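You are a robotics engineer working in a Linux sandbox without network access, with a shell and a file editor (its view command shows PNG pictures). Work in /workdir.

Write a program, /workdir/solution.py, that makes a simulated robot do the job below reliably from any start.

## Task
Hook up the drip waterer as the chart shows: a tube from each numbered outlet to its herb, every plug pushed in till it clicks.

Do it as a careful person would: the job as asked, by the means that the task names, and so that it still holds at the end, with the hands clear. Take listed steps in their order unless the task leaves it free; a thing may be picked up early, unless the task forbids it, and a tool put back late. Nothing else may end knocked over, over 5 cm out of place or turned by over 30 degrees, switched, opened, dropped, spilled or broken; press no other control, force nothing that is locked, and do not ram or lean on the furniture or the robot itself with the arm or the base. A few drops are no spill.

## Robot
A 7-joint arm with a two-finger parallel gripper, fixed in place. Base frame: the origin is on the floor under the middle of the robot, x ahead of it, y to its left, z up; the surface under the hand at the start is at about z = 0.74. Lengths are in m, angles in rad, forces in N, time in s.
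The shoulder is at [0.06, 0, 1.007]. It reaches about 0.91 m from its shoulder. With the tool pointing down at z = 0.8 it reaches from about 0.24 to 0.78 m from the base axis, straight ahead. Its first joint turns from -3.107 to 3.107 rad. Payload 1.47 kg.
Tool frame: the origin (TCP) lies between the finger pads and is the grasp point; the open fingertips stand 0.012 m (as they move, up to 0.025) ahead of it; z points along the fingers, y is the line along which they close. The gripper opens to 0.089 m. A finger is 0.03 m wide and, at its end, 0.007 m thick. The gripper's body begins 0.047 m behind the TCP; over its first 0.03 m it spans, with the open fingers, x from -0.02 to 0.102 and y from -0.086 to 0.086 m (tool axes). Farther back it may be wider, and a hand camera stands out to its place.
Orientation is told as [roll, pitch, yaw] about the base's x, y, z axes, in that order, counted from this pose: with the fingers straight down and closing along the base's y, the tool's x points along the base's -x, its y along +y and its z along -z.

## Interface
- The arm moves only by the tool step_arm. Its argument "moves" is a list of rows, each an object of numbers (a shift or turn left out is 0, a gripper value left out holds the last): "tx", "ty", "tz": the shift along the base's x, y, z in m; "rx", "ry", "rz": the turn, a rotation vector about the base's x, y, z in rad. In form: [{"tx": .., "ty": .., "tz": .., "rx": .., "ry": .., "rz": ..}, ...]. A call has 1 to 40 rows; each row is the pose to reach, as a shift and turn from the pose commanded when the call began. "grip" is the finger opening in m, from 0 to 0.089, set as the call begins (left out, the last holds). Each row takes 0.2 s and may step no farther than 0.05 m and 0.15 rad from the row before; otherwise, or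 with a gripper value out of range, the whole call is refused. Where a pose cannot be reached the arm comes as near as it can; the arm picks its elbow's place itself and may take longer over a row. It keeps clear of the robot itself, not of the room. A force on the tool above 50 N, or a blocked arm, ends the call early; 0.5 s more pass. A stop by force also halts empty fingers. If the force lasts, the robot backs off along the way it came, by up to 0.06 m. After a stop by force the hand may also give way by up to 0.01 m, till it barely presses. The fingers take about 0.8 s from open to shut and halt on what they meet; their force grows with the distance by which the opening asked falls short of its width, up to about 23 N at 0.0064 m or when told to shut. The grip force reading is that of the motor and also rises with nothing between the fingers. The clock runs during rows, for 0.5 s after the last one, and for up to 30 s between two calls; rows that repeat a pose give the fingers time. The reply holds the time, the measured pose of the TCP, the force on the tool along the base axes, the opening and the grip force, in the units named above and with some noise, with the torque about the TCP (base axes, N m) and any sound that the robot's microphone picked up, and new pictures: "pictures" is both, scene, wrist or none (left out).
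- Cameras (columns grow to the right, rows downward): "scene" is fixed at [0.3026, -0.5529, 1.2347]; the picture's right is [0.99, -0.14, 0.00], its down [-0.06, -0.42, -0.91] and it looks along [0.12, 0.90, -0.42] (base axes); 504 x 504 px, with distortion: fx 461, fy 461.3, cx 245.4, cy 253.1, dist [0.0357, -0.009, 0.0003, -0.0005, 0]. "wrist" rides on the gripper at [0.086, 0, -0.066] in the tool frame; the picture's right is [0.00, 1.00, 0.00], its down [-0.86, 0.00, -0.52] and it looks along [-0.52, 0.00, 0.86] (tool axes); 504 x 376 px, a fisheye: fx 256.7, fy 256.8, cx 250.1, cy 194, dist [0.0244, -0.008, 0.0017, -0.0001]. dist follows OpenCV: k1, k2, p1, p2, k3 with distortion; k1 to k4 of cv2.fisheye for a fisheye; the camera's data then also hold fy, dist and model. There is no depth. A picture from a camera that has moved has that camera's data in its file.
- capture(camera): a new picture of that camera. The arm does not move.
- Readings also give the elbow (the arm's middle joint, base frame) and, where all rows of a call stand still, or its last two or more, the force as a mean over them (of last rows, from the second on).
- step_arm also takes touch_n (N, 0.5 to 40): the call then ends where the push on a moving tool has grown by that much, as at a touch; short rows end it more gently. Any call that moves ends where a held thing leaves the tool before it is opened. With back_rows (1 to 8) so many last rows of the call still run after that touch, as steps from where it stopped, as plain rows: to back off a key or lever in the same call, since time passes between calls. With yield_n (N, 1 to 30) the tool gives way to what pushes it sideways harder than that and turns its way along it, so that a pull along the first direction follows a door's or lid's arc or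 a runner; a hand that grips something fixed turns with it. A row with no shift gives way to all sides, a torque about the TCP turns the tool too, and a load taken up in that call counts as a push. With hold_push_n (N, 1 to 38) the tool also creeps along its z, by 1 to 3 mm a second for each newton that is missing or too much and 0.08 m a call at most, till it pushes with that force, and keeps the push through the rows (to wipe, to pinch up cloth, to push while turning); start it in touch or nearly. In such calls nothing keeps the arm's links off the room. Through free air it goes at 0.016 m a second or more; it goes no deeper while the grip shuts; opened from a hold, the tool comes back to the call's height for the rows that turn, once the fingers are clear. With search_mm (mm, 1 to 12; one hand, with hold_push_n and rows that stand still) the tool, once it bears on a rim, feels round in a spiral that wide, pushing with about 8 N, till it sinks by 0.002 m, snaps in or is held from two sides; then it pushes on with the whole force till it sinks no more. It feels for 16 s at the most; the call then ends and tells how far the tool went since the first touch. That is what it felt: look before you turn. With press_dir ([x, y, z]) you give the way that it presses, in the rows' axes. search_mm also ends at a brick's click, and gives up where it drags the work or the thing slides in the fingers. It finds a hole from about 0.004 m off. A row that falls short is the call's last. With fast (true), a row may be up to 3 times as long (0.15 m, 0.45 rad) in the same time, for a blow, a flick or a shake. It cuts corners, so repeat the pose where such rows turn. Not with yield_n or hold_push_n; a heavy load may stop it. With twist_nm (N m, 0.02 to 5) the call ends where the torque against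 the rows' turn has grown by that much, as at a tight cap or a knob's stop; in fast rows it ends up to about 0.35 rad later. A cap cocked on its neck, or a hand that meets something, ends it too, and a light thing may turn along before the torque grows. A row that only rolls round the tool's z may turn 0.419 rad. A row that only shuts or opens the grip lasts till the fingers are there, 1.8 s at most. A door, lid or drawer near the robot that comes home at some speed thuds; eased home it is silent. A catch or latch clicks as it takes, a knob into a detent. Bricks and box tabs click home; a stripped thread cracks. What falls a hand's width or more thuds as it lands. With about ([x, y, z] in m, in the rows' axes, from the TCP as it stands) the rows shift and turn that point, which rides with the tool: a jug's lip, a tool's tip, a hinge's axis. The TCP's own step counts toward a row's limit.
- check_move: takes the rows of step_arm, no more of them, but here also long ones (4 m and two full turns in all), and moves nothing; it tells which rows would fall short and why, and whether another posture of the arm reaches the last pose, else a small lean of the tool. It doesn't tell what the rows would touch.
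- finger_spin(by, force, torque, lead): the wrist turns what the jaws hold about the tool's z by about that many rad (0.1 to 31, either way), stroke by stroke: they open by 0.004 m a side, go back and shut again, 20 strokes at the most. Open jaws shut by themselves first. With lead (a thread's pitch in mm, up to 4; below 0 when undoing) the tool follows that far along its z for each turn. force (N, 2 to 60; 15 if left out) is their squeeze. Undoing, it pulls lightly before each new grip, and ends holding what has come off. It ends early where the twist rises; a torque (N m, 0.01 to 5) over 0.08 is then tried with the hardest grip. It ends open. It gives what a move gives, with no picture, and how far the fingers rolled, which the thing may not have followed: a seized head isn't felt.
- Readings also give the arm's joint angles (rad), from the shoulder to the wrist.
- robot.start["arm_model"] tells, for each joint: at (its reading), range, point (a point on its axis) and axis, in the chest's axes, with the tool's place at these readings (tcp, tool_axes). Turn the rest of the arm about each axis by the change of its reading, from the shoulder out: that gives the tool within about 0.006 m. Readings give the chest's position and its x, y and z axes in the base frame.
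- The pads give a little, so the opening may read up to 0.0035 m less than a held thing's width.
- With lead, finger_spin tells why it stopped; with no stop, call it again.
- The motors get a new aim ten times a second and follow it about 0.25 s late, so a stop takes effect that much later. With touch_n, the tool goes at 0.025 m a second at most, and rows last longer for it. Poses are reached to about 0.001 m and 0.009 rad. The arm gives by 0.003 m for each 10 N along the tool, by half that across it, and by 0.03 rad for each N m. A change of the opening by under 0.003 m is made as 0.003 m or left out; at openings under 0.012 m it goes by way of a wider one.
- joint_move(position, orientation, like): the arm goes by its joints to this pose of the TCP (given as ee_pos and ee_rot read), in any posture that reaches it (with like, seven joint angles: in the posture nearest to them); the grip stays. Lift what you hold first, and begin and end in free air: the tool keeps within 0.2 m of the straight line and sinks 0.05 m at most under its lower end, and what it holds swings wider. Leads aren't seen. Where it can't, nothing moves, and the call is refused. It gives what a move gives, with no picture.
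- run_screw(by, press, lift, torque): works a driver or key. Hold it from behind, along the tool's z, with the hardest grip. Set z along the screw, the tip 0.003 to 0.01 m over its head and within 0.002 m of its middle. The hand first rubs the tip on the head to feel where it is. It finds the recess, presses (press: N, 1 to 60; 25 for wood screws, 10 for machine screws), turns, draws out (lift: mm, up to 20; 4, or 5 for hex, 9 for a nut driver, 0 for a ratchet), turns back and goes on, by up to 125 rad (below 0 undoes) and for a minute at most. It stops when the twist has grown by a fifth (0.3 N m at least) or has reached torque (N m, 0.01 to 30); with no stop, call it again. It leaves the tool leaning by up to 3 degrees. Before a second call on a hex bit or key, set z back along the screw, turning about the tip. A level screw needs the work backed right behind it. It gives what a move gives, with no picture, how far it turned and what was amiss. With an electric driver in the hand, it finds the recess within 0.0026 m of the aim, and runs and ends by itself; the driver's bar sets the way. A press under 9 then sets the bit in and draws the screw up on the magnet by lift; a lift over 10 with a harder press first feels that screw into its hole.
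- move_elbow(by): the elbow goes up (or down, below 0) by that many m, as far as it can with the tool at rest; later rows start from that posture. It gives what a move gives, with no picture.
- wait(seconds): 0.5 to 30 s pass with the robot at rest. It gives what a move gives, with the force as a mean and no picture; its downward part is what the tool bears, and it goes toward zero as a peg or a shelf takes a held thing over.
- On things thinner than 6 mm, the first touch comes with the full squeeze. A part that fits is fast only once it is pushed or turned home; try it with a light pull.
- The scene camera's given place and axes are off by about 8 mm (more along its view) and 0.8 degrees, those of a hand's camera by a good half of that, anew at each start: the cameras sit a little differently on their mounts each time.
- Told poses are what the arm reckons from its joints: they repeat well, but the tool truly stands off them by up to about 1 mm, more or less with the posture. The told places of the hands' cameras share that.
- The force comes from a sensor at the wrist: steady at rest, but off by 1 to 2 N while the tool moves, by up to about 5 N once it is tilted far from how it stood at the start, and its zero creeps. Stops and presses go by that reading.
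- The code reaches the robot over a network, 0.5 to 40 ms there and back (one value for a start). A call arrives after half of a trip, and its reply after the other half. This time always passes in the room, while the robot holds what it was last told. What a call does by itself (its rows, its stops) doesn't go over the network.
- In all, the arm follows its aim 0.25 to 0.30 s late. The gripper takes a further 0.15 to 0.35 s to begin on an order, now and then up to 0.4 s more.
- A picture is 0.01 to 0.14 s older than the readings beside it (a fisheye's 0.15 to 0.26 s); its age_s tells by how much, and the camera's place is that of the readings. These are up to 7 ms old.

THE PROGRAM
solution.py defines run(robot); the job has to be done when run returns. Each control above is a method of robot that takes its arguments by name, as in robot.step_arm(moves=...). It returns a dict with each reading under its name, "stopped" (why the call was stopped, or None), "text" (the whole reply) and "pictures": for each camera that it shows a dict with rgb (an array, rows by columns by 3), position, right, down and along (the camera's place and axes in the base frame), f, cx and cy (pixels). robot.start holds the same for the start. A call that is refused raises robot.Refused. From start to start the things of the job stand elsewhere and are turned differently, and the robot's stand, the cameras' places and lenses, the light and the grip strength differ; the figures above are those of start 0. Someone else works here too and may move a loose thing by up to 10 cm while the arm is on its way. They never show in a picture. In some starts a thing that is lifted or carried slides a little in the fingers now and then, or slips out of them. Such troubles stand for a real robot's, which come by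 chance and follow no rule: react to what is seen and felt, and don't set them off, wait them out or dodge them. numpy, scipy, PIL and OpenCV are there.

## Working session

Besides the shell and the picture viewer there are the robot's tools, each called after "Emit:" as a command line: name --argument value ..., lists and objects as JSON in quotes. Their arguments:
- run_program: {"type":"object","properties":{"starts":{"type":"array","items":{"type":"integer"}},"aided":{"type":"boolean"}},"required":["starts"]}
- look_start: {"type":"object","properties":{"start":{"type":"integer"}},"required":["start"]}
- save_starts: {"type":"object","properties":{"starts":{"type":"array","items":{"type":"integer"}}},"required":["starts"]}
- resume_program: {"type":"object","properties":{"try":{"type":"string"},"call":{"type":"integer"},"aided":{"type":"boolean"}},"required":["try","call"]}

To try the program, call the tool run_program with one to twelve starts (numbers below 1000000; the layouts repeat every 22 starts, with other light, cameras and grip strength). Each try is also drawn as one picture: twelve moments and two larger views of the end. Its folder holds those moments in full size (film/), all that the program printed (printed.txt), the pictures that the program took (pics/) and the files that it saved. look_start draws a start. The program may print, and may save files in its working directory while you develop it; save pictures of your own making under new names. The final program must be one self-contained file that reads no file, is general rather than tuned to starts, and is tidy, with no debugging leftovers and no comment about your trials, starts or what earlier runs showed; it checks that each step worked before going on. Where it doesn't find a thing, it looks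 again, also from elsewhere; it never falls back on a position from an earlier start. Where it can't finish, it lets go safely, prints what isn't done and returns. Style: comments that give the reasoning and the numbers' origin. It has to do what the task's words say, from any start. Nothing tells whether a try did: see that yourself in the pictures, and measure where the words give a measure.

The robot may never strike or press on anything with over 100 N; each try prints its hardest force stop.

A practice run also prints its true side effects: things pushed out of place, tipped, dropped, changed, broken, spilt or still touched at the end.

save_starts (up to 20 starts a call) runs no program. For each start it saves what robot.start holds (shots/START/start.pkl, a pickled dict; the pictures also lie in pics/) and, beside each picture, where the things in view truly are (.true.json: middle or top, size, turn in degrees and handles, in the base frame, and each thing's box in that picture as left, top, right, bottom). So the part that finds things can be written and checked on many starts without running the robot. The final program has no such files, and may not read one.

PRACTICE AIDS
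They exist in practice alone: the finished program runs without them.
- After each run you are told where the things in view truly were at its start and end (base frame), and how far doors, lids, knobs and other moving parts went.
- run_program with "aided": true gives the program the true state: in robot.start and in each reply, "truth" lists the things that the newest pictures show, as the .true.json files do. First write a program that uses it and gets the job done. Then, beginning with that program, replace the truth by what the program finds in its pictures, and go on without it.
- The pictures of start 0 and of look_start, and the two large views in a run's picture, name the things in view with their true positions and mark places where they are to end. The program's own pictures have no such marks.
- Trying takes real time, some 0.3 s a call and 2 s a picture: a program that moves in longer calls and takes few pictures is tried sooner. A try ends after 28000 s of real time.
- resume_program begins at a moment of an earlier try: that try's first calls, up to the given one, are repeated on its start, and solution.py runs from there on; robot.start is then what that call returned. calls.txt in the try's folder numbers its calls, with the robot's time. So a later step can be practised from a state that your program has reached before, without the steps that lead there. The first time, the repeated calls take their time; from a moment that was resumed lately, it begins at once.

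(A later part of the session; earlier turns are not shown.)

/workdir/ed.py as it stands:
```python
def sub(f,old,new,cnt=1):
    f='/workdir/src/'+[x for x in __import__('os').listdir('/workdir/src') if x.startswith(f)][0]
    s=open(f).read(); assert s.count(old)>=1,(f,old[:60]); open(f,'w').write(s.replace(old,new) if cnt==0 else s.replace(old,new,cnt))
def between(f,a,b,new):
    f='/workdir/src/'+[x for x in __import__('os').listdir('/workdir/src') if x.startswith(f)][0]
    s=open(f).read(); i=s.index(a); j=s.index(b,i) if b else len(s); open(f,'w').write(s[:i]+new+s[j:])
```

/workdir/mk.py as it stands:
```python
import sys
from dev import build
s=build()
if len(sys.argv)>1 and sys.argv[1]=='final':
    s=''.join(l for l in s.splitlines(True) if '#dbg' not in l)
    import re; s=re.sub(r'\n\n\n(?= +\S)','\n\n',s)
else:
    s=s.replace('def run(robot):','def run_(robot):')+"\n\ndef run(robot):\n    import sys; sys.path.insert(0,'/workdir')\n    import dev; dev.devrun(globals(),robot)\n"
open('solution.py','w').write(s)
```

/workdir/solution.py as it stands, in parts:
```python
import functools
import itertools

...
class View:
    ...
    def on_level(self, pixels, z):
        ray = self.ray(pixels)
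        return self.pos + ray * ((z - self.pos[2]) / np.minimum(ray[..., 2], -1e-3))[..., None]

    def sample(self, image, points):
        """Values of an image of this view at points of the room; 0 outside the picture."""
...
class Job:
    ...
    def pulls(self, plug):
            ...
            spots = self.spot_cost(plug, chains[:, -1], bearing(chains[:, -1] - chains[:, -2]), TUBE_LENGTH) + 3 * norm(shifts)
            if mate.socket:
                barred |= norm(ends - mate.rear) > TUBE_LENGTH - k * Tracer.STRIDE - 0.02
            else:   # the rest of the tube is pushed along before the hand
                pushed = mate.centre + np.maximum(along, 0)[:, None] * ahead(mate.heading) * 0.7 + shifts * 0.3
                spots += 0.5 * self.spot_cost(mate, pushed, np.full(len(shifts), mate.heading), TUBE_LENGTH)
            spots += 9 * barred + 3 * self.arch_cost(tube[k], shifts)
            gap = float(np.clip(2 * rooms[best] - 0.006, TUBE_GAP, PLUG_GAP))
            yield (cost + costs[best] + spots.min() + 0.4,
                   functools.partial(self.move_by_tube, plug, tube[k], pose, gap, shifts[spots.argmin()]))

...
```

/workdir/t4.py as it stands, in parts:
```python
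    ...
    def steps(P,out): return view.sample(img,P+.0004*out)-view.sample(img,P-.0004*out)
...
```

```bash
cd /workdir; cat src/b_view.py; sed -n 52,220p src/c_plugs.py
```

```text
# ---------------------------------------------------------------- pictures

class View:
    """A picture of the hand camera. `mount` (turn, shift) corrects the camera's told place."""

    def __init__(self, reply, mount):
        picture = reply['pictures']['wrist']
        self.rgb, self.opening = np.asarray(picture['rgb'], np.float32), reply['opening']
        self.tool_pos, self.tool_axes = np.array(reply['ee_pos']), tool_axes(reply)
        u, _, vt = np.linalg.svd(np.array([picture['right'], picture['down'], picture['along']]).T)
        self.told_axes, self.told_pos = u @ vt, np.array(picture['position'], float)
        self.focal = np.array([picture['f'], picture['fy']])
        self.centre = np.array([picture['cx'], picture['cy']])
        self.dist = np.array(picture['dist'])
        self.n = reply.get('n')  #dbg
        self.remount(mount)
        self.measure_colours()

    def measure_colours(self):
        """Colours are judged against the table's wood in the same picture, which cancels exposure and cast."""
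        r, g, b = np.moveaxis(self.rgb, -1, 0)
        woody = (r > 1.03 * g) & (r < 1.45 * g) & (r > 1.25 * b) & (r > 50)
        self.wood = np.median(self.rgb[woody], axis=0) if woody.sum() > 500 else np.array([140.0, 115.0, 80.0])
        weights = np.array([0.299, 0.587, 0.114])
        self.light = (self.rgb @ weights / (self.wood @ weights)).astype(np.float32)
        # Black plastic may shine, but it stays grey, while the wood keeps its colour in the shade.
        self.warmth = np.clip((r - b) / (self.wood[0] - self.wood[2]), 0, 0.8).astype(np.float32)
        self.tone = (np.minimum(self.light, 0.8) + self.warmth) / 2
        per_metre = self.focal[0] / max(self.pos[2] - TABLE, 0.1)
        soft = cv2.GaussianBlur(self.light, (0, 0), 0.6)
        ground = cv2.morphologyEx(soft, cv2.MORPH_CLOSE, disc(int(0.028 * per_metre)))
        # A tube shows a quarter of the brightness around it, its shadow two thirds.
        self.dark = np.clip((0.66 - self.light / np.maximum(ground, 0.05)) / 0.42, 0, 1)
        # Close up, deep shadows are told from rubber by their colour.
        soft_rgb = cv2.GaussianBlur(self.rgb, (0, 0), 0.8)
        brown = (1 - (soft_rgb[..., 2] + 3) / (soft_rgb[..., 0] + 3)) / (1 - self.wood[2] / self.wood[0])
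        self.rubber = (np.clip(2 - 2 * brown, 0, 1) * np.clip(2 * self.dark, 0, 1)).astype(np.float32)
        red = cv2.GaussianBlur((r / self.wood[0] - g / self.wood[1]).astype(np.float32), (0, 0), 0.6)
        level = cv2.morphologyEx(np.maximum(red, 0), cv2.MORPH_OPEN, disc(int(0.034 * per_metre)))
        self.orange = np.clip((red - level) / 0.35, 0, 1.5)
        self.seen = self.clear_of_hand()
        self.lit = self.seen * np.clip((ground - 0.25) / 0.2, 0.05, 1)

    def clear_of_hand(self):
        """1 where the picture shows the room, 0 on the fingers, the palm and the lens's black corners."""
        rows, columns = np.indices(self.light.shape)
        mask = (np.hypot(columns - self.centre[0], rows - self.centre[1]) < 272) & (rows < 345)
        mask = mask.astype(np.uint8)
        half = self.opening / 2
        for side in (-1, 1):
            corners = [[x, side * y, z] for x in (-0.015, 0.015) for y, z in
                       ((half, 0.02), (half + 0.012, 0.02), (half, -0.02), (0.075, -0.045))]
            hull = cv2.convexHull(self.project_tool(corners).astype(np.int32))
            cv2.fillConvexPoly(mask, hull, 0)
            cv2.polylines(mask, [hull], True, 0, 16)
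        mask[:2], mask[:, :2], mask[:, -2:] = 0, 0, 0
        return mask.astype(np.float32)

    def remount(self, mount):
        self.axes = self.told_axes @ Rotation.from_rotvec(mount[:3]).as_matrix()
        self.pos = self.told_pos + self.told_axes @ mount[3:]

    def spread(self, angle):
        k, a2 = self.dist, angle * angle
        return 1 + a2 * (k[0] + a2 * (k[1] + a2 * (k[2] + a2 * k[3])))

    def project(self, points):
        q = (points - self.pos) @ self.axes
        off = np.hypot(q[..., 0], q[..., 1]) + 1e-12
        angle = np.arctan2(off, q[..., 2])
        return q[..., :2] * (angle * self.spread(np.minimum(angle, 1.5)) / off)[..., None] * self.focal + self.centre

    def project_tool(self, points):
        return self.project(self.tool_pos + np.asarray(points) @ self.tool_axes.T)

    def ray(self, pixels):
        m = (np.asarray(pixels, float) - self.centre) / self.focal
        off = norm(m) + 1e-12
        angle = off
        for _ in range(6):
            angle = off / self.spread(angle)
        return np.concatenate([m * (np.sin(angle) / off)[..., None], np.cos(angle)[..., None]], -1) @ self.axes.T

    def on_level(self, pixels, z):
        ray = self.ray(pixels)
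        return self.pos + ray * ((z - self.pos[2]) / np.minimum(ray[..., 2], -1e-3))[..., None]

    def sample(self, image, points):
        """Values of an image of this view at points of the room; 0 outside the picture."""
        pixels = self.project(points).astype(np.float32)
        flat = pixels.reshape(-1, 2)
        padded = np.zeros((-(-len(flat) // 1024) * 1024, 2), np.float32)
        padded[:len(flat)] = flat
        values = cv2.remap(image, padded.reshape(-1, 1024, 2), None, cv2.INTER_LINEAR)
        return values.reshape(len(padded), *image.shape[2:])[:len(flat)].reshape(pixels.shape[:-1] + image.shape[2:])


class Frame:
    """A level frame: u ahead along `heading`, v to its left, z as in the base frame."""

    def __init__(self, origin, heading):
        self.origin, self.heading = at_height(origin, 0.0), heading
        self.axes = np.array([ahead(heading), left_of(heading), UP])

    def to_base(self, local):
        return self.origin + np.asarray(local, float) @ self.axes

    def to_local(self, points):
        return (np.asarray(points) - self.origin) @ self.axes.T

    def grid(self, us, vs, z):
        u, v = np.meshgrid(us, vs, indexing='ij')
        return self.to_base(np.stack([u, v, np.full_like(u, z)], -1))


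def disc(width):
    return cv2.getStructuringElement(cv2.MORPH_ELLIPSE, (width | 1, width | 1))


class Survey:
    """Several views laid over one another at any height: things at that height coincide, others smear out."""
    STEP = 0.0015
    CORNER = np.array([-0.48, -0.80])
    SHAPE = (490, 1000)
    PITCH = 1 / 280     # of the straightened pictures, in metres aside per metre down
    UNIT = 160          # they are kept in bytes, to save memory

    def __init__(self, views, frame):
        self.views, self.frame, self.layers = views, frame, []
        for view in views:
            # Rays are projected on a grid four times as coarse as the straightened picture.
            rays = frame.grid((np.arange(-400, 400, 4) + 1.5) * self.PITCH, (np.arange(-520, 520, 4) + 1.5) * self.PITCH, -1.0)
            pixels = cv2.resize(view.project(view.pos + rays - frame.origin).astype(np.float32), None, fx=4, fy=4)
            readable = view.lit * (1 - 0.9 * np.minimum(view.orange, 1))
            features = dict(orange=(view.orange, view.seen), warmth=(view.warmth, view.seen),
                            dark=(view.dark, readable), no_tube=((1 - view.dark) ** 2, readable))
            self.layers.append({name: cv2.remap(np.rint(np.dstack([value * weight, weight]) * self.UNIT).astype(np.uint8),
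                                                pixels, None, cv2.INTER_LINEAR) for name, (value, weight) in features.items()})

    def level(self, name, z):
        """Mean of a feature over the views that see it, and the number of those views."""
        total = np.zeros(self.SHAPE + (2,), np.float32)
        for view, layers in zip(self.views, self.layers):
            u, v, height = self.frame.to_local(view.pos)
            scale = 1 / ((height - z) * self.PITCH)
            warp = np.array([[self.STEP * scale, 0, (self.CORNER[1] - v) * scale + 520],
                             [0, self.STEP * scale, (self.CORNER[0] - u) * scale + 400]])
            total += cv2.warpAffine(layers[name], warp, self.SHAPE[::-1], flags=cv2.INTER_LINEAR | cv2.WARP_INVERSE_MAP)
        return total[..., 0] / np.maximum(total[..., 1], 0.1), total[..., 1] / self.UNIT

    def on_table(self):
        """The largest stretch of wood; the floor beyond its edge is grey."""
        warmth, count = self.level('warmth', TABLE)
        wood = cv2.morphologyEx(((warmth > 0.4) & (count > 0.5)).astype(np.uint8), cv2.MORPH_CLOSE, disc(21))
        labels, _ = ndimage.label(cv2.morphologyEx(wood, cv2.MORPH_OPEN, disc(21)))
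        return ndimage.binary_fill_holes(labels == 1 + np.argmax(np.bincount(labels.ravel(), minlength=2)[1:]))

    def point(self, cell, z):
        uv = self.CORNER + np.asarray(cell) * self.STEP
        return self.frame.to_base(np.concatenate([uv, np.full(uv.shape[:-1] + (1,), z)], -1))

    def cell(self, points):
        return (self.frame.to_local(points)[..., :2] - self.CORNER) / self.STEP


def tube_bundle(view):
    """Frame at the middle of the tubes that one picture shows, facing across them and away from the robot."""
    step = 0.0025
    span = np.arange(-0.6, 0.6, step)
    points = Frame(view.pos, 0.0).grid(span, span, TABLE + TUBE_R)
    rgb = view.sample(view.rgb, points)
    # Closing wipes out whatever is thin and dark; a tube is such a line with yellow-brown wood all round.
    ground = cv2.morphologyEx(rgb, cv2.MORPH_CLOSE, disc(9))
    wood = (ground[..., 0] > 1.3 * ground[..., 2]) & (ground[..., 0] > ground[..., 1]) & (ground[..., 0] > 70)
    line = (rgb[..., 0] < 0.55 * ground[..., 0]) & ndimage.binary_erosion(wood, iterations=2)
    labels, _ = ndimage.label(line, np.ones((3, 3)))
    line &= np.bincount(labels.ravel())[labels] > 100
    if line.sum() < 400:
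        return None
    soft = cv2.GaussianBlur(line.astype(np.float32), (0, 0), 1.5)
    gx, gy = np.gradient(soft)
    heading = 0.5 * np.arctan2(2 * (gx * gy).sum(), (gx * gx - gy * gy).sum())
    middle = np.median(points[line], axis=0)
    return Frame(middle, heading if ahead(heading) @ (middle - SHOULDER) > 0 else wrap(heading + np.pi))
def patch_around(view, point, radius):
    """Rows and columns of the clear pixels within `radius` of a point, as seen from the camera."""
    size = radius * view.focal[0] / norm(point - view.pos)
    column, row = view.project(point)
    span = np.arange(-int(size) - 1, int(size) + 2)
    rows, columns = (a.ravel() for a in np.meshgrid(span + int(row), span + int(column)))
    near = ((np.hypot(columns - column, rows - row) < size) & (rows >= 0) & (columns >= 0)
            & (rows < view.seen.shape[0]) & (columns < view.seen.shape[1]))
    rows, columns = rows[near], columns[near]
    clear = view.seen[rows, columns] > 0.5
    return rows[clear], columns[clear], clear.sum() / (np.pi * size * size)


def fit_plug(views, guess, others=()):
    """Fits the plug's outline to the pictures; also returns how much of that outline is orange."""
    patches = []
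    for view in views:
        rows, columns, share = patch_around(view, guess.centre, 0.028)
        if share > 0.7 and norm(guess.centre - view.pos) < 0.62:
            rays = view.ray(np.c_[columns, rows])
            blur = 1.1 * norm(guess.centre - view.pos) / view.focal[0]
            free = np.ones(len(rays))
            for other in others:
                if norm(other.centre - guess.centre) < 0.05:
                    free *= 1 - rod_cover(rays, view.pos, other, -BODY / 2 - blur, BODY / 2 + blur, PLUG_R + blur, blur)
            orange = view.orange[rows, columns]
            full = max(np.percentile(orange, 92), 0.5)
            patches.append((view.pos, rays, blur, free, np.minimum(orange / full, 1), view.dark[rows, columns]))
    if not patches:
        return guess, 0.0

    def plug_at(x):
        return Plug(guess.centre + x[:3], wrap(guess.heading + x[3]), guess.pitch + x[4])

    def outlines(x):
        plug = plug_at(x)
        for eye, rays, blur, free, orange, dark in patches:
            body = rod_cover(rays, eye, plug, -half, half, PLUG_R + 0.0004, blur)
            near = 1 if (eye - guess.centre) @ guess.axis > 0 else -1
            ends = [rod_cover(rays, eye, plug, *sorted([s * half, s * (half + COLLAR)]), STEM_R, blur) for s in (near, -near)]
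            yield body * (1 - ends[0]), np.maximum(ends[0], ends[1]) * (1 - body), free, orange, dark

    def misfit(x):
        parts = [np.r_[(body - orange) * free, 0.7 * ends * (1 - dark) * free]
                 for body, ends, free, orange, dark in outlines(x)]
        # Where the pictures don't say otherwise, a plug keeps its height and lies level.
        return np.concatenate(parts + [[x[2] * 60, (guess.pitch + x[4]) * 6]])

    half = BODY / 2 + 0.0008    # the orange bleeds into its surroundings by about a pixel
    scale = np.array([0.003] * 3 + [0.15] * 2)
    x = (least_squares(lambda y: misfit((y - 1) * scale), np.ones(5), diff_step=0.01, max_nfev=12, ftol=2e-3).x - 1) * scale
    shares = [(body * orange * free).sum() / max((body * free).sum(), 1) for body, _, free, orange, _ in outlines(x)]
    return plug_at(x), float(np.median(shares))


def find_plugs(survey, barred=lambda point: False, known=(), most=10):
    """Loose plugs on and near the table: orange bars with a dark piece at each end."""
    views, span = survey.views, np.arange(-17, 18) * survey.STEP
    i, j = np.meshgrid(span, span, indexing='ij')
    turns, body_kernels, end_kernels = np.arange(12) * np.pi / 12, [], []
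    for turn in turns:
        along, beside = np.abs(i * np.cos(turn) + j * np.sin(turn)), np.abs(j * np.cos(turn) - i * np.sin(turn))
        body = (along < 0.012) & (beside < 0.006)
        flank = (along < 0.012) & (beside > 0.010) & (beside < 0.016)
        ends = (along > 0.015) & (along < 0.023) & (beside < 0.003)
        body_kernels.append((body / body.sum() - 0.5 * flank / flank.sum() - 0.5 * ends / ends.sum()).ravel())
        end_kernels.append(0.3 * (ends / ends.sum()).ravel())
    candidates = []
    for lift in (0, -0.022, 0.022, 0.047, 0.075, 0.105):
        z = TABLE + PLUG_R + lift
        (orange, count), (dark, _) = survey.level('orange', z), survey.level('dark', z)
        orange = np.minimum(orange, 1)
        spots = np.argwhere(((cv2.blur(orange, (7, 7)) > 0.4) & (count > 1.2))[17:-17, 17:-17])
        windows = [np.lib.stride_tricks.sliding_window_view(m, i.shape)[tuple(spots.T)].reshape(len(spots), i.size)
                   for m in (orange, dark)]
        scores = windows[0] @ np.array(body_kernels).T + windows[1] @ np.array(end_kernels).T
        best = np.zeros(orange.shape)
        best[tuple(spots.T)] = scores.max(1)
        for k in np.nonzero((scores.max(1) > 0.35) & (best == ndimage.maximum_filter(best, 7))[tuple(spots.T)])[0]:
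            guess = Plug(survey.point(spots[k] + 17, z), survey.frame.heading + turns[scores[k].argmax()])
            candidates.append((scores[k].max() + 0.1 * (lift == 0), guess))
    plugs = []
    for _, guess in sorted(candidates, key=lambda c: -c[0])[:80]:
        taken = list(known) + plugs
        if len(plugs) < most and not barred(guess.centre) and unexplained_orange(views, guess, taken) > 0.35:
            plug, share = fit_plug(views, guess, taken)
            if share > 0.55 and not barred(plug.centre) and all(norm(plug.centre - p.centre) > 0.011 for p in taken):
                plugs.append(plug)
    return plugs


def unexplained_orange(views, guess, plugs):
    """Orange along a guessed plug that the plugs already found don't account for."""
    points = guess.centre + np.linspace(-0.01, 0.01, 5)[:, None] * guess.axis
    shares = []
    for view in views:
        if view.sample(view.seen, points).min() > 0.5:
            rays = (points - view.pos) / norm(points - view.pos)[:, None]
            orange = np.minimum(view.sample(view.orange, points), 1)
            for plug in plugs:
                orange = orange * (1 - rod_cover(rays, view.pos, plug, -0.015, 0.015, 0.0095, 0.001))
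            shares.append(orange.mean())
    return np.median(shares) if shares else 0.0


def fingertip_corners(view, side):
    half = view.opening / 2
    return view.project_tool([[x, side * y, 0.012] for x in (-0.015, 0.015) for y in (half, half + 0.007)])


def fingertip_extents(views):
    """How far the open fingers reach in the picture: up, inward and between. They alone are dark in every view."""
    bright = cv2.resize(np.percentile([v.light for v in views], 85, axis=0), None, fx=4, fy=4,
                        interpolation=cv2.INTER_CUBIC)
    extents = []
    for side in (-1, 1):
        corners = fingertip_corners(views[0], side)
        (left, top), (right, bottom) = ((corners.min(0) - 25) * 4).astype(int), ((corners.max(0) + 12) * 4).astype(int)
        window = bright[top:bottom, left:right]
        labels, _ = ndimage.label(window < (np.percentile(window, 5) + np.percentile(window, 70)) / 2)
        rows, columns = np.nonzero(labels == 1 + np.argmax(np.bincount(labels.ravel())[1:]))
        pixels = (np.c_[columns + left, rows + top] + 0.5) / 4 - 0.5
        ways = np.array([[0.0, -1.0], [-side, 0.0], [-side * 0.94, -0.34]])
        extents.append((side, ways, (pixels @ ways.T).max(0)))
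    return extents


def calibrate(views, plugs, mount):
    """The camera's true place on the hand: the one at which all views agree about where the plugs are."""
    lone = [p for p in plugs if all(q is p or norm(q.centre - p.centre) > 0.035 for q in plugs)]
    centres = np.array([p.centre for p in lone])
    sightings = []
    for view in views:
        for k, centre in enumerate(centres):
            rows, columns, share = patch_around(view, centre, 0.026)
            way = centre - view.pos
            if share > 0.9 and -way[2] > 0.62 * norm(way):
                orange = view.orange[rows, columns]
                weight = np.clip(orange / max(np.percentile(orange, 92), 0.5) - 0.25, 0, 0.5)
                if weight.sum() > 0.05 * len(rows):
                    sightings.append((view, k, np.c_[columns, rows].T @ weight / weight.sum()))
    extents = fingertip_extents(views)

    def misfit(x):
        points = x[6:].reshape(-1, 3)
        for view in views:
            view.remount(x[:6])
        errors = [(view.project(points[k]) - pixel) / 0.4 for view, k, pixel in sightings]
        errors += [((fingertip_corners(views[0], side) @ ways.T).max(0) - extent) / 0.5
                   for side, ways, extent in extents]
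        # The mount is told to about 0.5 degrees and 5 mm; most plugs lie flat on the table.
        return np.concatenate(errors + [x[:3] / (0.5 * DEG), x[3:6] / 0.005, (points[:, 2] - TABLE - PLUG_R) / 0.0005])

    x = least_squares(misfit, np.r_[mount, centres.ravel()], loss='soft_l1', x_scale=0.001, max_nfev=30).x
    for view in views:
        view.remount(x[:6])
    return x[:6]
```

```bash
cd /workdir; cat src/d_boxes.py src/f_chart.py; python - <<'E'
import ast,re,collections
s=open('solution.py').read(); t=ast.parse(s)
names=set()
for n in ast.walk(t):
    if isinstance(n,(ast.FunctionDef,ast.ClassDef)): names.add(n.name)
    if isinstance(n,ast.Name) and isinstance(n.ctx,ast.Store): names.add(n.id)
    if isinstance(n,ast.Attribute) and isinstance(n.ctx,ast.Store): names.add(n.attr)
    if isinstance(n,ast.arg): names.add(n.arg)
print([x for x in names if len(re.findall(r'\b%s\b'%x,s))<2], max(map(len,s.splitlines())), sum(len(l)>130 for l in s.splitlines()))
E
python -m pyflakes solution.py 2>&1 | head
```

```text
# ---------------------------------------------------------------- the waterer and the herb boxes

class Socket:
    def __init__(self, box, offset, name):
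        self.box, self.offset, self.name = box, offset, name
        self.plugged = False    # a plug has clicked home in it, and is still seen there

    @property
    def mouth(self):
        return self.box.frame.to_base([0, self.offset, SOCKET_Z])

    @property
    def heading(self):
        return self.box.frame.heading

    def seated_plug(self):
        plug = Plug(self.mouth - ahead(self.heading) * BODY / 2, self.heading)
        plug.socket = self
        return plug


class Box:
    """A row of sockets on a body. The frame lies in the middle of the mouths and faces into them."""

    def __init__(self, name, count, spacing, width, depth, front, height):
        self.name, self.width, self.depth, self.top = name, width, depth, TABLE + height
        self.front_depth, self.front_top = front[0], TABLE + front[1]       # the low part before the tank or plants
        # From left to right, which is how the waterer's outlets are numbered.
        self.sockets = [Socket(self, ((count - 1) / 2 - k) * spacing, f'outlet {k + 1}') for k in range(count)]
        self.offsets = np.array([socket.offset for socket in self.sockets])
        self.frame = None

    def blocks(self):
        """Lowest and highest corner of the blocks that make up the box, in its own frame."""
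        half, floor = self.width / 2, SOCKET_Z - CUBE / 2
        return ([([CUBE, -half, TABLE], [self.depth, half, self.front_top]),
                 ([self.front_depth, -half, TABLE], [self.depth, half, self.top])]
                + [([-0.045 * s.plugged, s.offset - CUBE / 2, floor], [CUBE, s.offset + CUBE / 2, floor + CUBE])
                   for s in self.sockets])

    def distance(self, points, from_above=False):
        """To the box and the plugs in it; `from_above` counts the room under an overhang as taken."""
        local, gaps = self.frame.to_local(points), []
        for low, high in self.blocks():
            low = at_height(low, TABLE - 1) if from_above else low
            gaps.append(norm(np.maximum(np.maximum(low - local, local - high), 0)))
        return np.min(gaps, axis=0)


def make_boxes():
    return [Box('waterer', 5, 0.04, 0.21, 0.184, (0.05, 0.090), 0.140),
            Box('long herb box', 3, 0.11, 0.34, 0.154, (0.07, 0.102), 0.165),
            Box('short herb box', 2, 0.12, 0.245, 0.154, (0.07, 0.102), 0.165)]


def cube_contrast(views, frame, offsets, shifts):
    """Brightness step across the outline of the black socket cubes, for each shift (u, v, turn) of the frame."""
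    along = np.array([-0.006, -0.003, 0.0, 0.003, 0.006])
    total, count = np.zeros(len(shifts)), 0
    cos, sin = np.cos(shifts[:, 2:]), np.sin(shifts[:, 2:])
    for view in views:
        eye = frame.to_local(view.pos)
        gap = max(0.0007, 1.3 * (eye[2] - SOCKET_Z) / view.focal[0])
        pairs = []
        for v, normal in itertools.product(offsets, np.array([[-1.0, 0, 0], [0, 1, 0], [0, -1, 0]])):
            edge = np.array([CUBE / 2, v, SOCKET_Z]) + normal * CUBE / 2
            if norm((eye - edge)[:2]) < 1.1 * (eye[2] - SOCKET_Z):
                # A face that is turned toward the camera ends at its lower edge.
                edge = edge + UP * CUBE / 2 * (-1 if (eye - edge) @ normal > 0 else 1)
                points = edge + along[:, None] * np.cross(normal, UP)
                pairs += list(np.stack([points - normal * gap, points + normal * gap], 1))
        if pairs:
            u, v, z = np.reshape(pairs, (-1, 3)).T
            points = frame.to_base(np.stack([u * cos - v * sin + shifts[:, :1], u * sin + v * cos + shifts[:, 1:2],
                                             z + 0 * cos], -1))
            light, seen = np.moveaxis(view.sample(np.dstack([view.tone, view.seen]), points), -1, 0)
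            clear = seen.reshape(len(shifts), -1, 2).mean((0, 2)) > 0.9
            total += (light[:, 1::2] - light[:, ::2]) @ clear
            count += clear.sum()
    return total / max(count, 1)


def settle_frame(views, frame, offsets, reach, turn):
    """Shifts and turns a box's frame until its cubes' outline fits; returns it with the contrast found."""
    for _ in range(3):
        steps = np.linspace(-1, 1, 9)
        shifts = np.array(list(itertools.product(steps * reach, steps * reach, steps * turn if turn else [0.0])))
        contrast = cube_contrast(views, frame, offsets, shifts)
        best = np.argmax(contrast - 1e-3 * norm(shifts / [reach, reach, turn or 1]))
        frame = Frame(frame.to_base([*shifts[best, :2], 0]), frame.heading + shifts[best, 2])
        reach, turn = reach / 3, turn / 3
    return frame, contrast[best]


def find_boxes(views, frame, boxes):
    """Places each box by its row of black cubes, within 40 degrees of `frame`; False if one isn't to be seen."""
    step, turns = 0.002, np.arange(-40, 41, 2) * DEG
    us, vs = np.arange(-200, 201) * step, np.arange(-380, 381) * step
    points = frame.grid(us, vs, SOCKET_Z + CUBE / 2)
    # At the height of the cubes' tops, only what stands that high is dark in every view.
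    light = np.full(points.shape[:2], -1, np.float32)
    for view in views:
        tone, seen = np.moveaxis(view.sample(np.dstack([cv2.GaussianBlur(view.tone, (0, 0), 0.5), view.seen]), points), -1, 0)
        light = np.where(seen > 0.9, np.maximum(light, np.minimum(tone, 0.8)), light)
    light[light < 0] = 0.4
    spots = {box: [] for box in boxes}
    for turn in turns:
        turned = cv2.warpAffine(light, cv2.getRotationMatrix2D((380, 200), turn / DEG, 1), light.shape[::-1],
                                flags=cv2.INTER_LINEAR | cv2.WARP_INVERSE_MAP, borderValue=0.4)
        inside, flank, front = (cv2.blur(turned, size) for size in ((7, 7), (3, 5), (7, 3)))
        around = np.min([np.roll(flank, (-1, 8), (0, 1)), np.roll(flank, (-1, -8), (0, 1)), np.roll(front, 8, 0)], axis=0)
        cubes = ndimage.maximum_filter(np.clip(around - inside - np.maximum(inside - 0.3, 0), -0.1, 0.4), 2)
        for box in boxes:
            row = np.array([np.roll(cubes, -int(round(offset / step)), 1) for offset in box.offsets])
            score = row.mean(0) + row.min(0)
            peaks = np.argwhere((score > 0.12) & (score == cv2.dilate(score, np.ones((5, 5)))))
            spots[box] += [(score[i, j], turn, us[i], vs[j]) for i, j in peaks]
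    found = []
    for box in boxes:
        tried = []
        for score, turn, u, v in sorted(spots[box], reverse=True)[:3000]:
            guess = Frame(Frame(frame.origin, frame.heading + turn).to_base([u - CUBE / 2, v, 0]), frame.heading + turn)
            centres = guess.to_base([[CUBE / 2, v, SOCKET_Z] for v in box.offsets])
            if (all(other.distance(centres).min() > 0.012 for other in found)
                    and all(norm(guess.origin - f.origin) > 0.015 for f, _ in tried)):
                settled, contrast = settle_frame(views, guess, box.offsets, 0.006, 4 * DEG)
                tried.append((settled, contrast + score))
            if len(tried) == 3:
                break
        settled, quality = max(tried, key=lambda t: t[1], default=(None, 0))
        box.quality = [round(float(t[1]), 2) for t in tried]  #dbg
        if quality < 0.4:
            return False
        box.frame = settled
        found.append(box)
    return True


# ---------------------------------------------------------------- the chart and the labels

def hue_of(colour, white):
    """Colour against the white beside it, without its brightness."""
    shares = np.asarray(colour) / white
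    return shares / shares.sum()


def chart_colours(view, row):
    """The swatch that each of the chart's lines ends in, from the first line down; None if it can't be read."""
    # The picture is straightened onto a plane about where the chart leans, 0.33 behind the sockets.
    up, left = np.meshgrid(np.arange(0.25, -0.25, -0.00125), np.arange(0.4, -0.4, -0.00125), indexing='ij')
    rgb = view.sample(view.rgb, row.to_base(np.stack([0.33 + 0.45 * up, left, TABLE + 0.2 + 0.9 * up], -1)))
    rgb = cv2.GaussianBlur(rgb, (0, 0), 1.0)
    paper = cv2.blur(cv2.morphologyEx(rgb, cv2.MORPH_CLOSE, disc(41)), (9, 9)) + 1
    shares = rgb / paper
    coloured = (np.ptp(shares, axis=-1) > 0.2 * shares.max(-1)) & (np.ptp(paper, axis=-1) < 0.3 * paper.max(-1))
    labels, _ = ndimage.label(ndimage.binary_opening(coloured, np.ones((3, 3))))
    places, hues = [], []
    for k, window in enumerate(ndimage.find_objects(labels)):
        spot = labels[window] == k + 1
        if 14 < spot.shape[0] < 50 and 7 < spot.shape[1] < spot.shape[0] and spot.mean() > 0.6:
            places.append(np.array([(w.start + w.stop) / 2 for w in window]))
            hues.append(hue_of(np.median(shares[window][ndimage.binary_erosion(spot)], axis=0), 1.0))
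    # The lines are numbered 1 to 5 from the top: an evenly spaced column of five upright, unlike swatches.
    for first, last in itertools.permutations(places, 2):
        way = (last - first) / 4
        if 20 < way[0] < 70 and abs(way[1]) < 0.4 * way[0]:
            gaps = norm(first + np.arange(5)[:, None, None] * way - np.array(places))
            column = np.array(hues)[gaps.argmin(1)]
            if gaps.min(1).max() < 0.22 * way[0] and np.ptp(column, axis=0).max() > 0.15:
                return column
    return None


def tag_colour(views, socket):
    """The colour tag at the left end of the white label, 0.07 by 0.022, that sits above a herb's socket."""
    up, left = np.meshgrid(np.arange(55, 5, -1) * 0.001, np.arange(55, -55, -1) * 0.001, indexing='ij')
    points = socket.box.frame.to_base(np.stack([np.full_like(up, CUBE), left + socket.offset, up + SOCKET_Z], -1))
    readings = []
    for view in views:
        way = points[25, 20] - view.pos
        facing = way @ ahead(socket.heading) / norm(way) ** 2
        if facing > 0.4 and view.sample(view.seen, points[10:40, 5:95]).min() > 0.5:
            rgb = view.sample(view.rgb, points)
            white = cv2.blur(cv2.dilate(rgb.min(-1), np.ones((1, 3))), (69, 21))[15:36, 51:72]
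            row, column = np.add(np.unravel_index(white.argmax(), white.shape), (15, 51))
            paper = np.percentile(rgb[row - 9:row + 10, column - 30:column + 30], 85, axis=(0, 1))
            tag = np.median(rgb[row - 6:row + 7, column - 43:column - 36], axis=(0, 1))
            readings.append((facing, hue_of(tag, paper)))
    return max(readings, key=lambda r: r[0])[1] if readings else None


def match_herbs(swatches, tags):
    """For each line of the chart the index of its herb; None unless every tag is clearly nearest to one swatch."""
    if swatches is None or any(tag is None for tag in tags):
        return None
    gaps = norm(swatches[:, None] - np.array(tags))
    ranked = sorted((gaps[range(5), order].sum(), order) for order in itertools.permutations(range(5)))
    clear = ranked[1][0] - ranked[0][0] > 0.05 and gaps[range(5), ranked[0][1]].max() < 0.15
    return ranked[0][1] if clear else None
['run', 'on_level'] 135 4
python3.13: No module named pyflakes
```

```bash
cd /workdir; python - <<'E'
from ed import *
between('b','    def on_level(self, pixels, z):','    def sample(self, image, points):','')
sub('a','import functools\n','''"""Hooks up the drip waterer: a tube from each numbered outlet to the herb that the chart names.

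The hand camera finds the waterer and the herb boxes by their black socket cubes and matches the chart's
colour swatches with the tags on the herbs' labels. From then on the program alternates between two steps.
It looks the bench over, finding all ten plugs and following the tubes between them, and it does the one
thing that this look calls for: it plugs in one plug, or moves one that is hemmed in to where it can be
taken. A plug counts as home once it has clicked and is still seen in its socket, and the job as done once
a look shows each tube running from its outlet to the right herb.

Lengths are in metres, angles in radians and forces in newtons. A heading is an angle about the vertical.
"""
import functools
''')
sub('i','spots.min() + 0.4,','spots.min() + 0.6,')
E
python mk.py final; python -c "import ast;ast.parse(open('solution.py').read())"; grep -n 'say(\|keep(\|dbg' solution.py; cp -r src src_043; cp solution.py final_043.py
```

```text
(no output)
```

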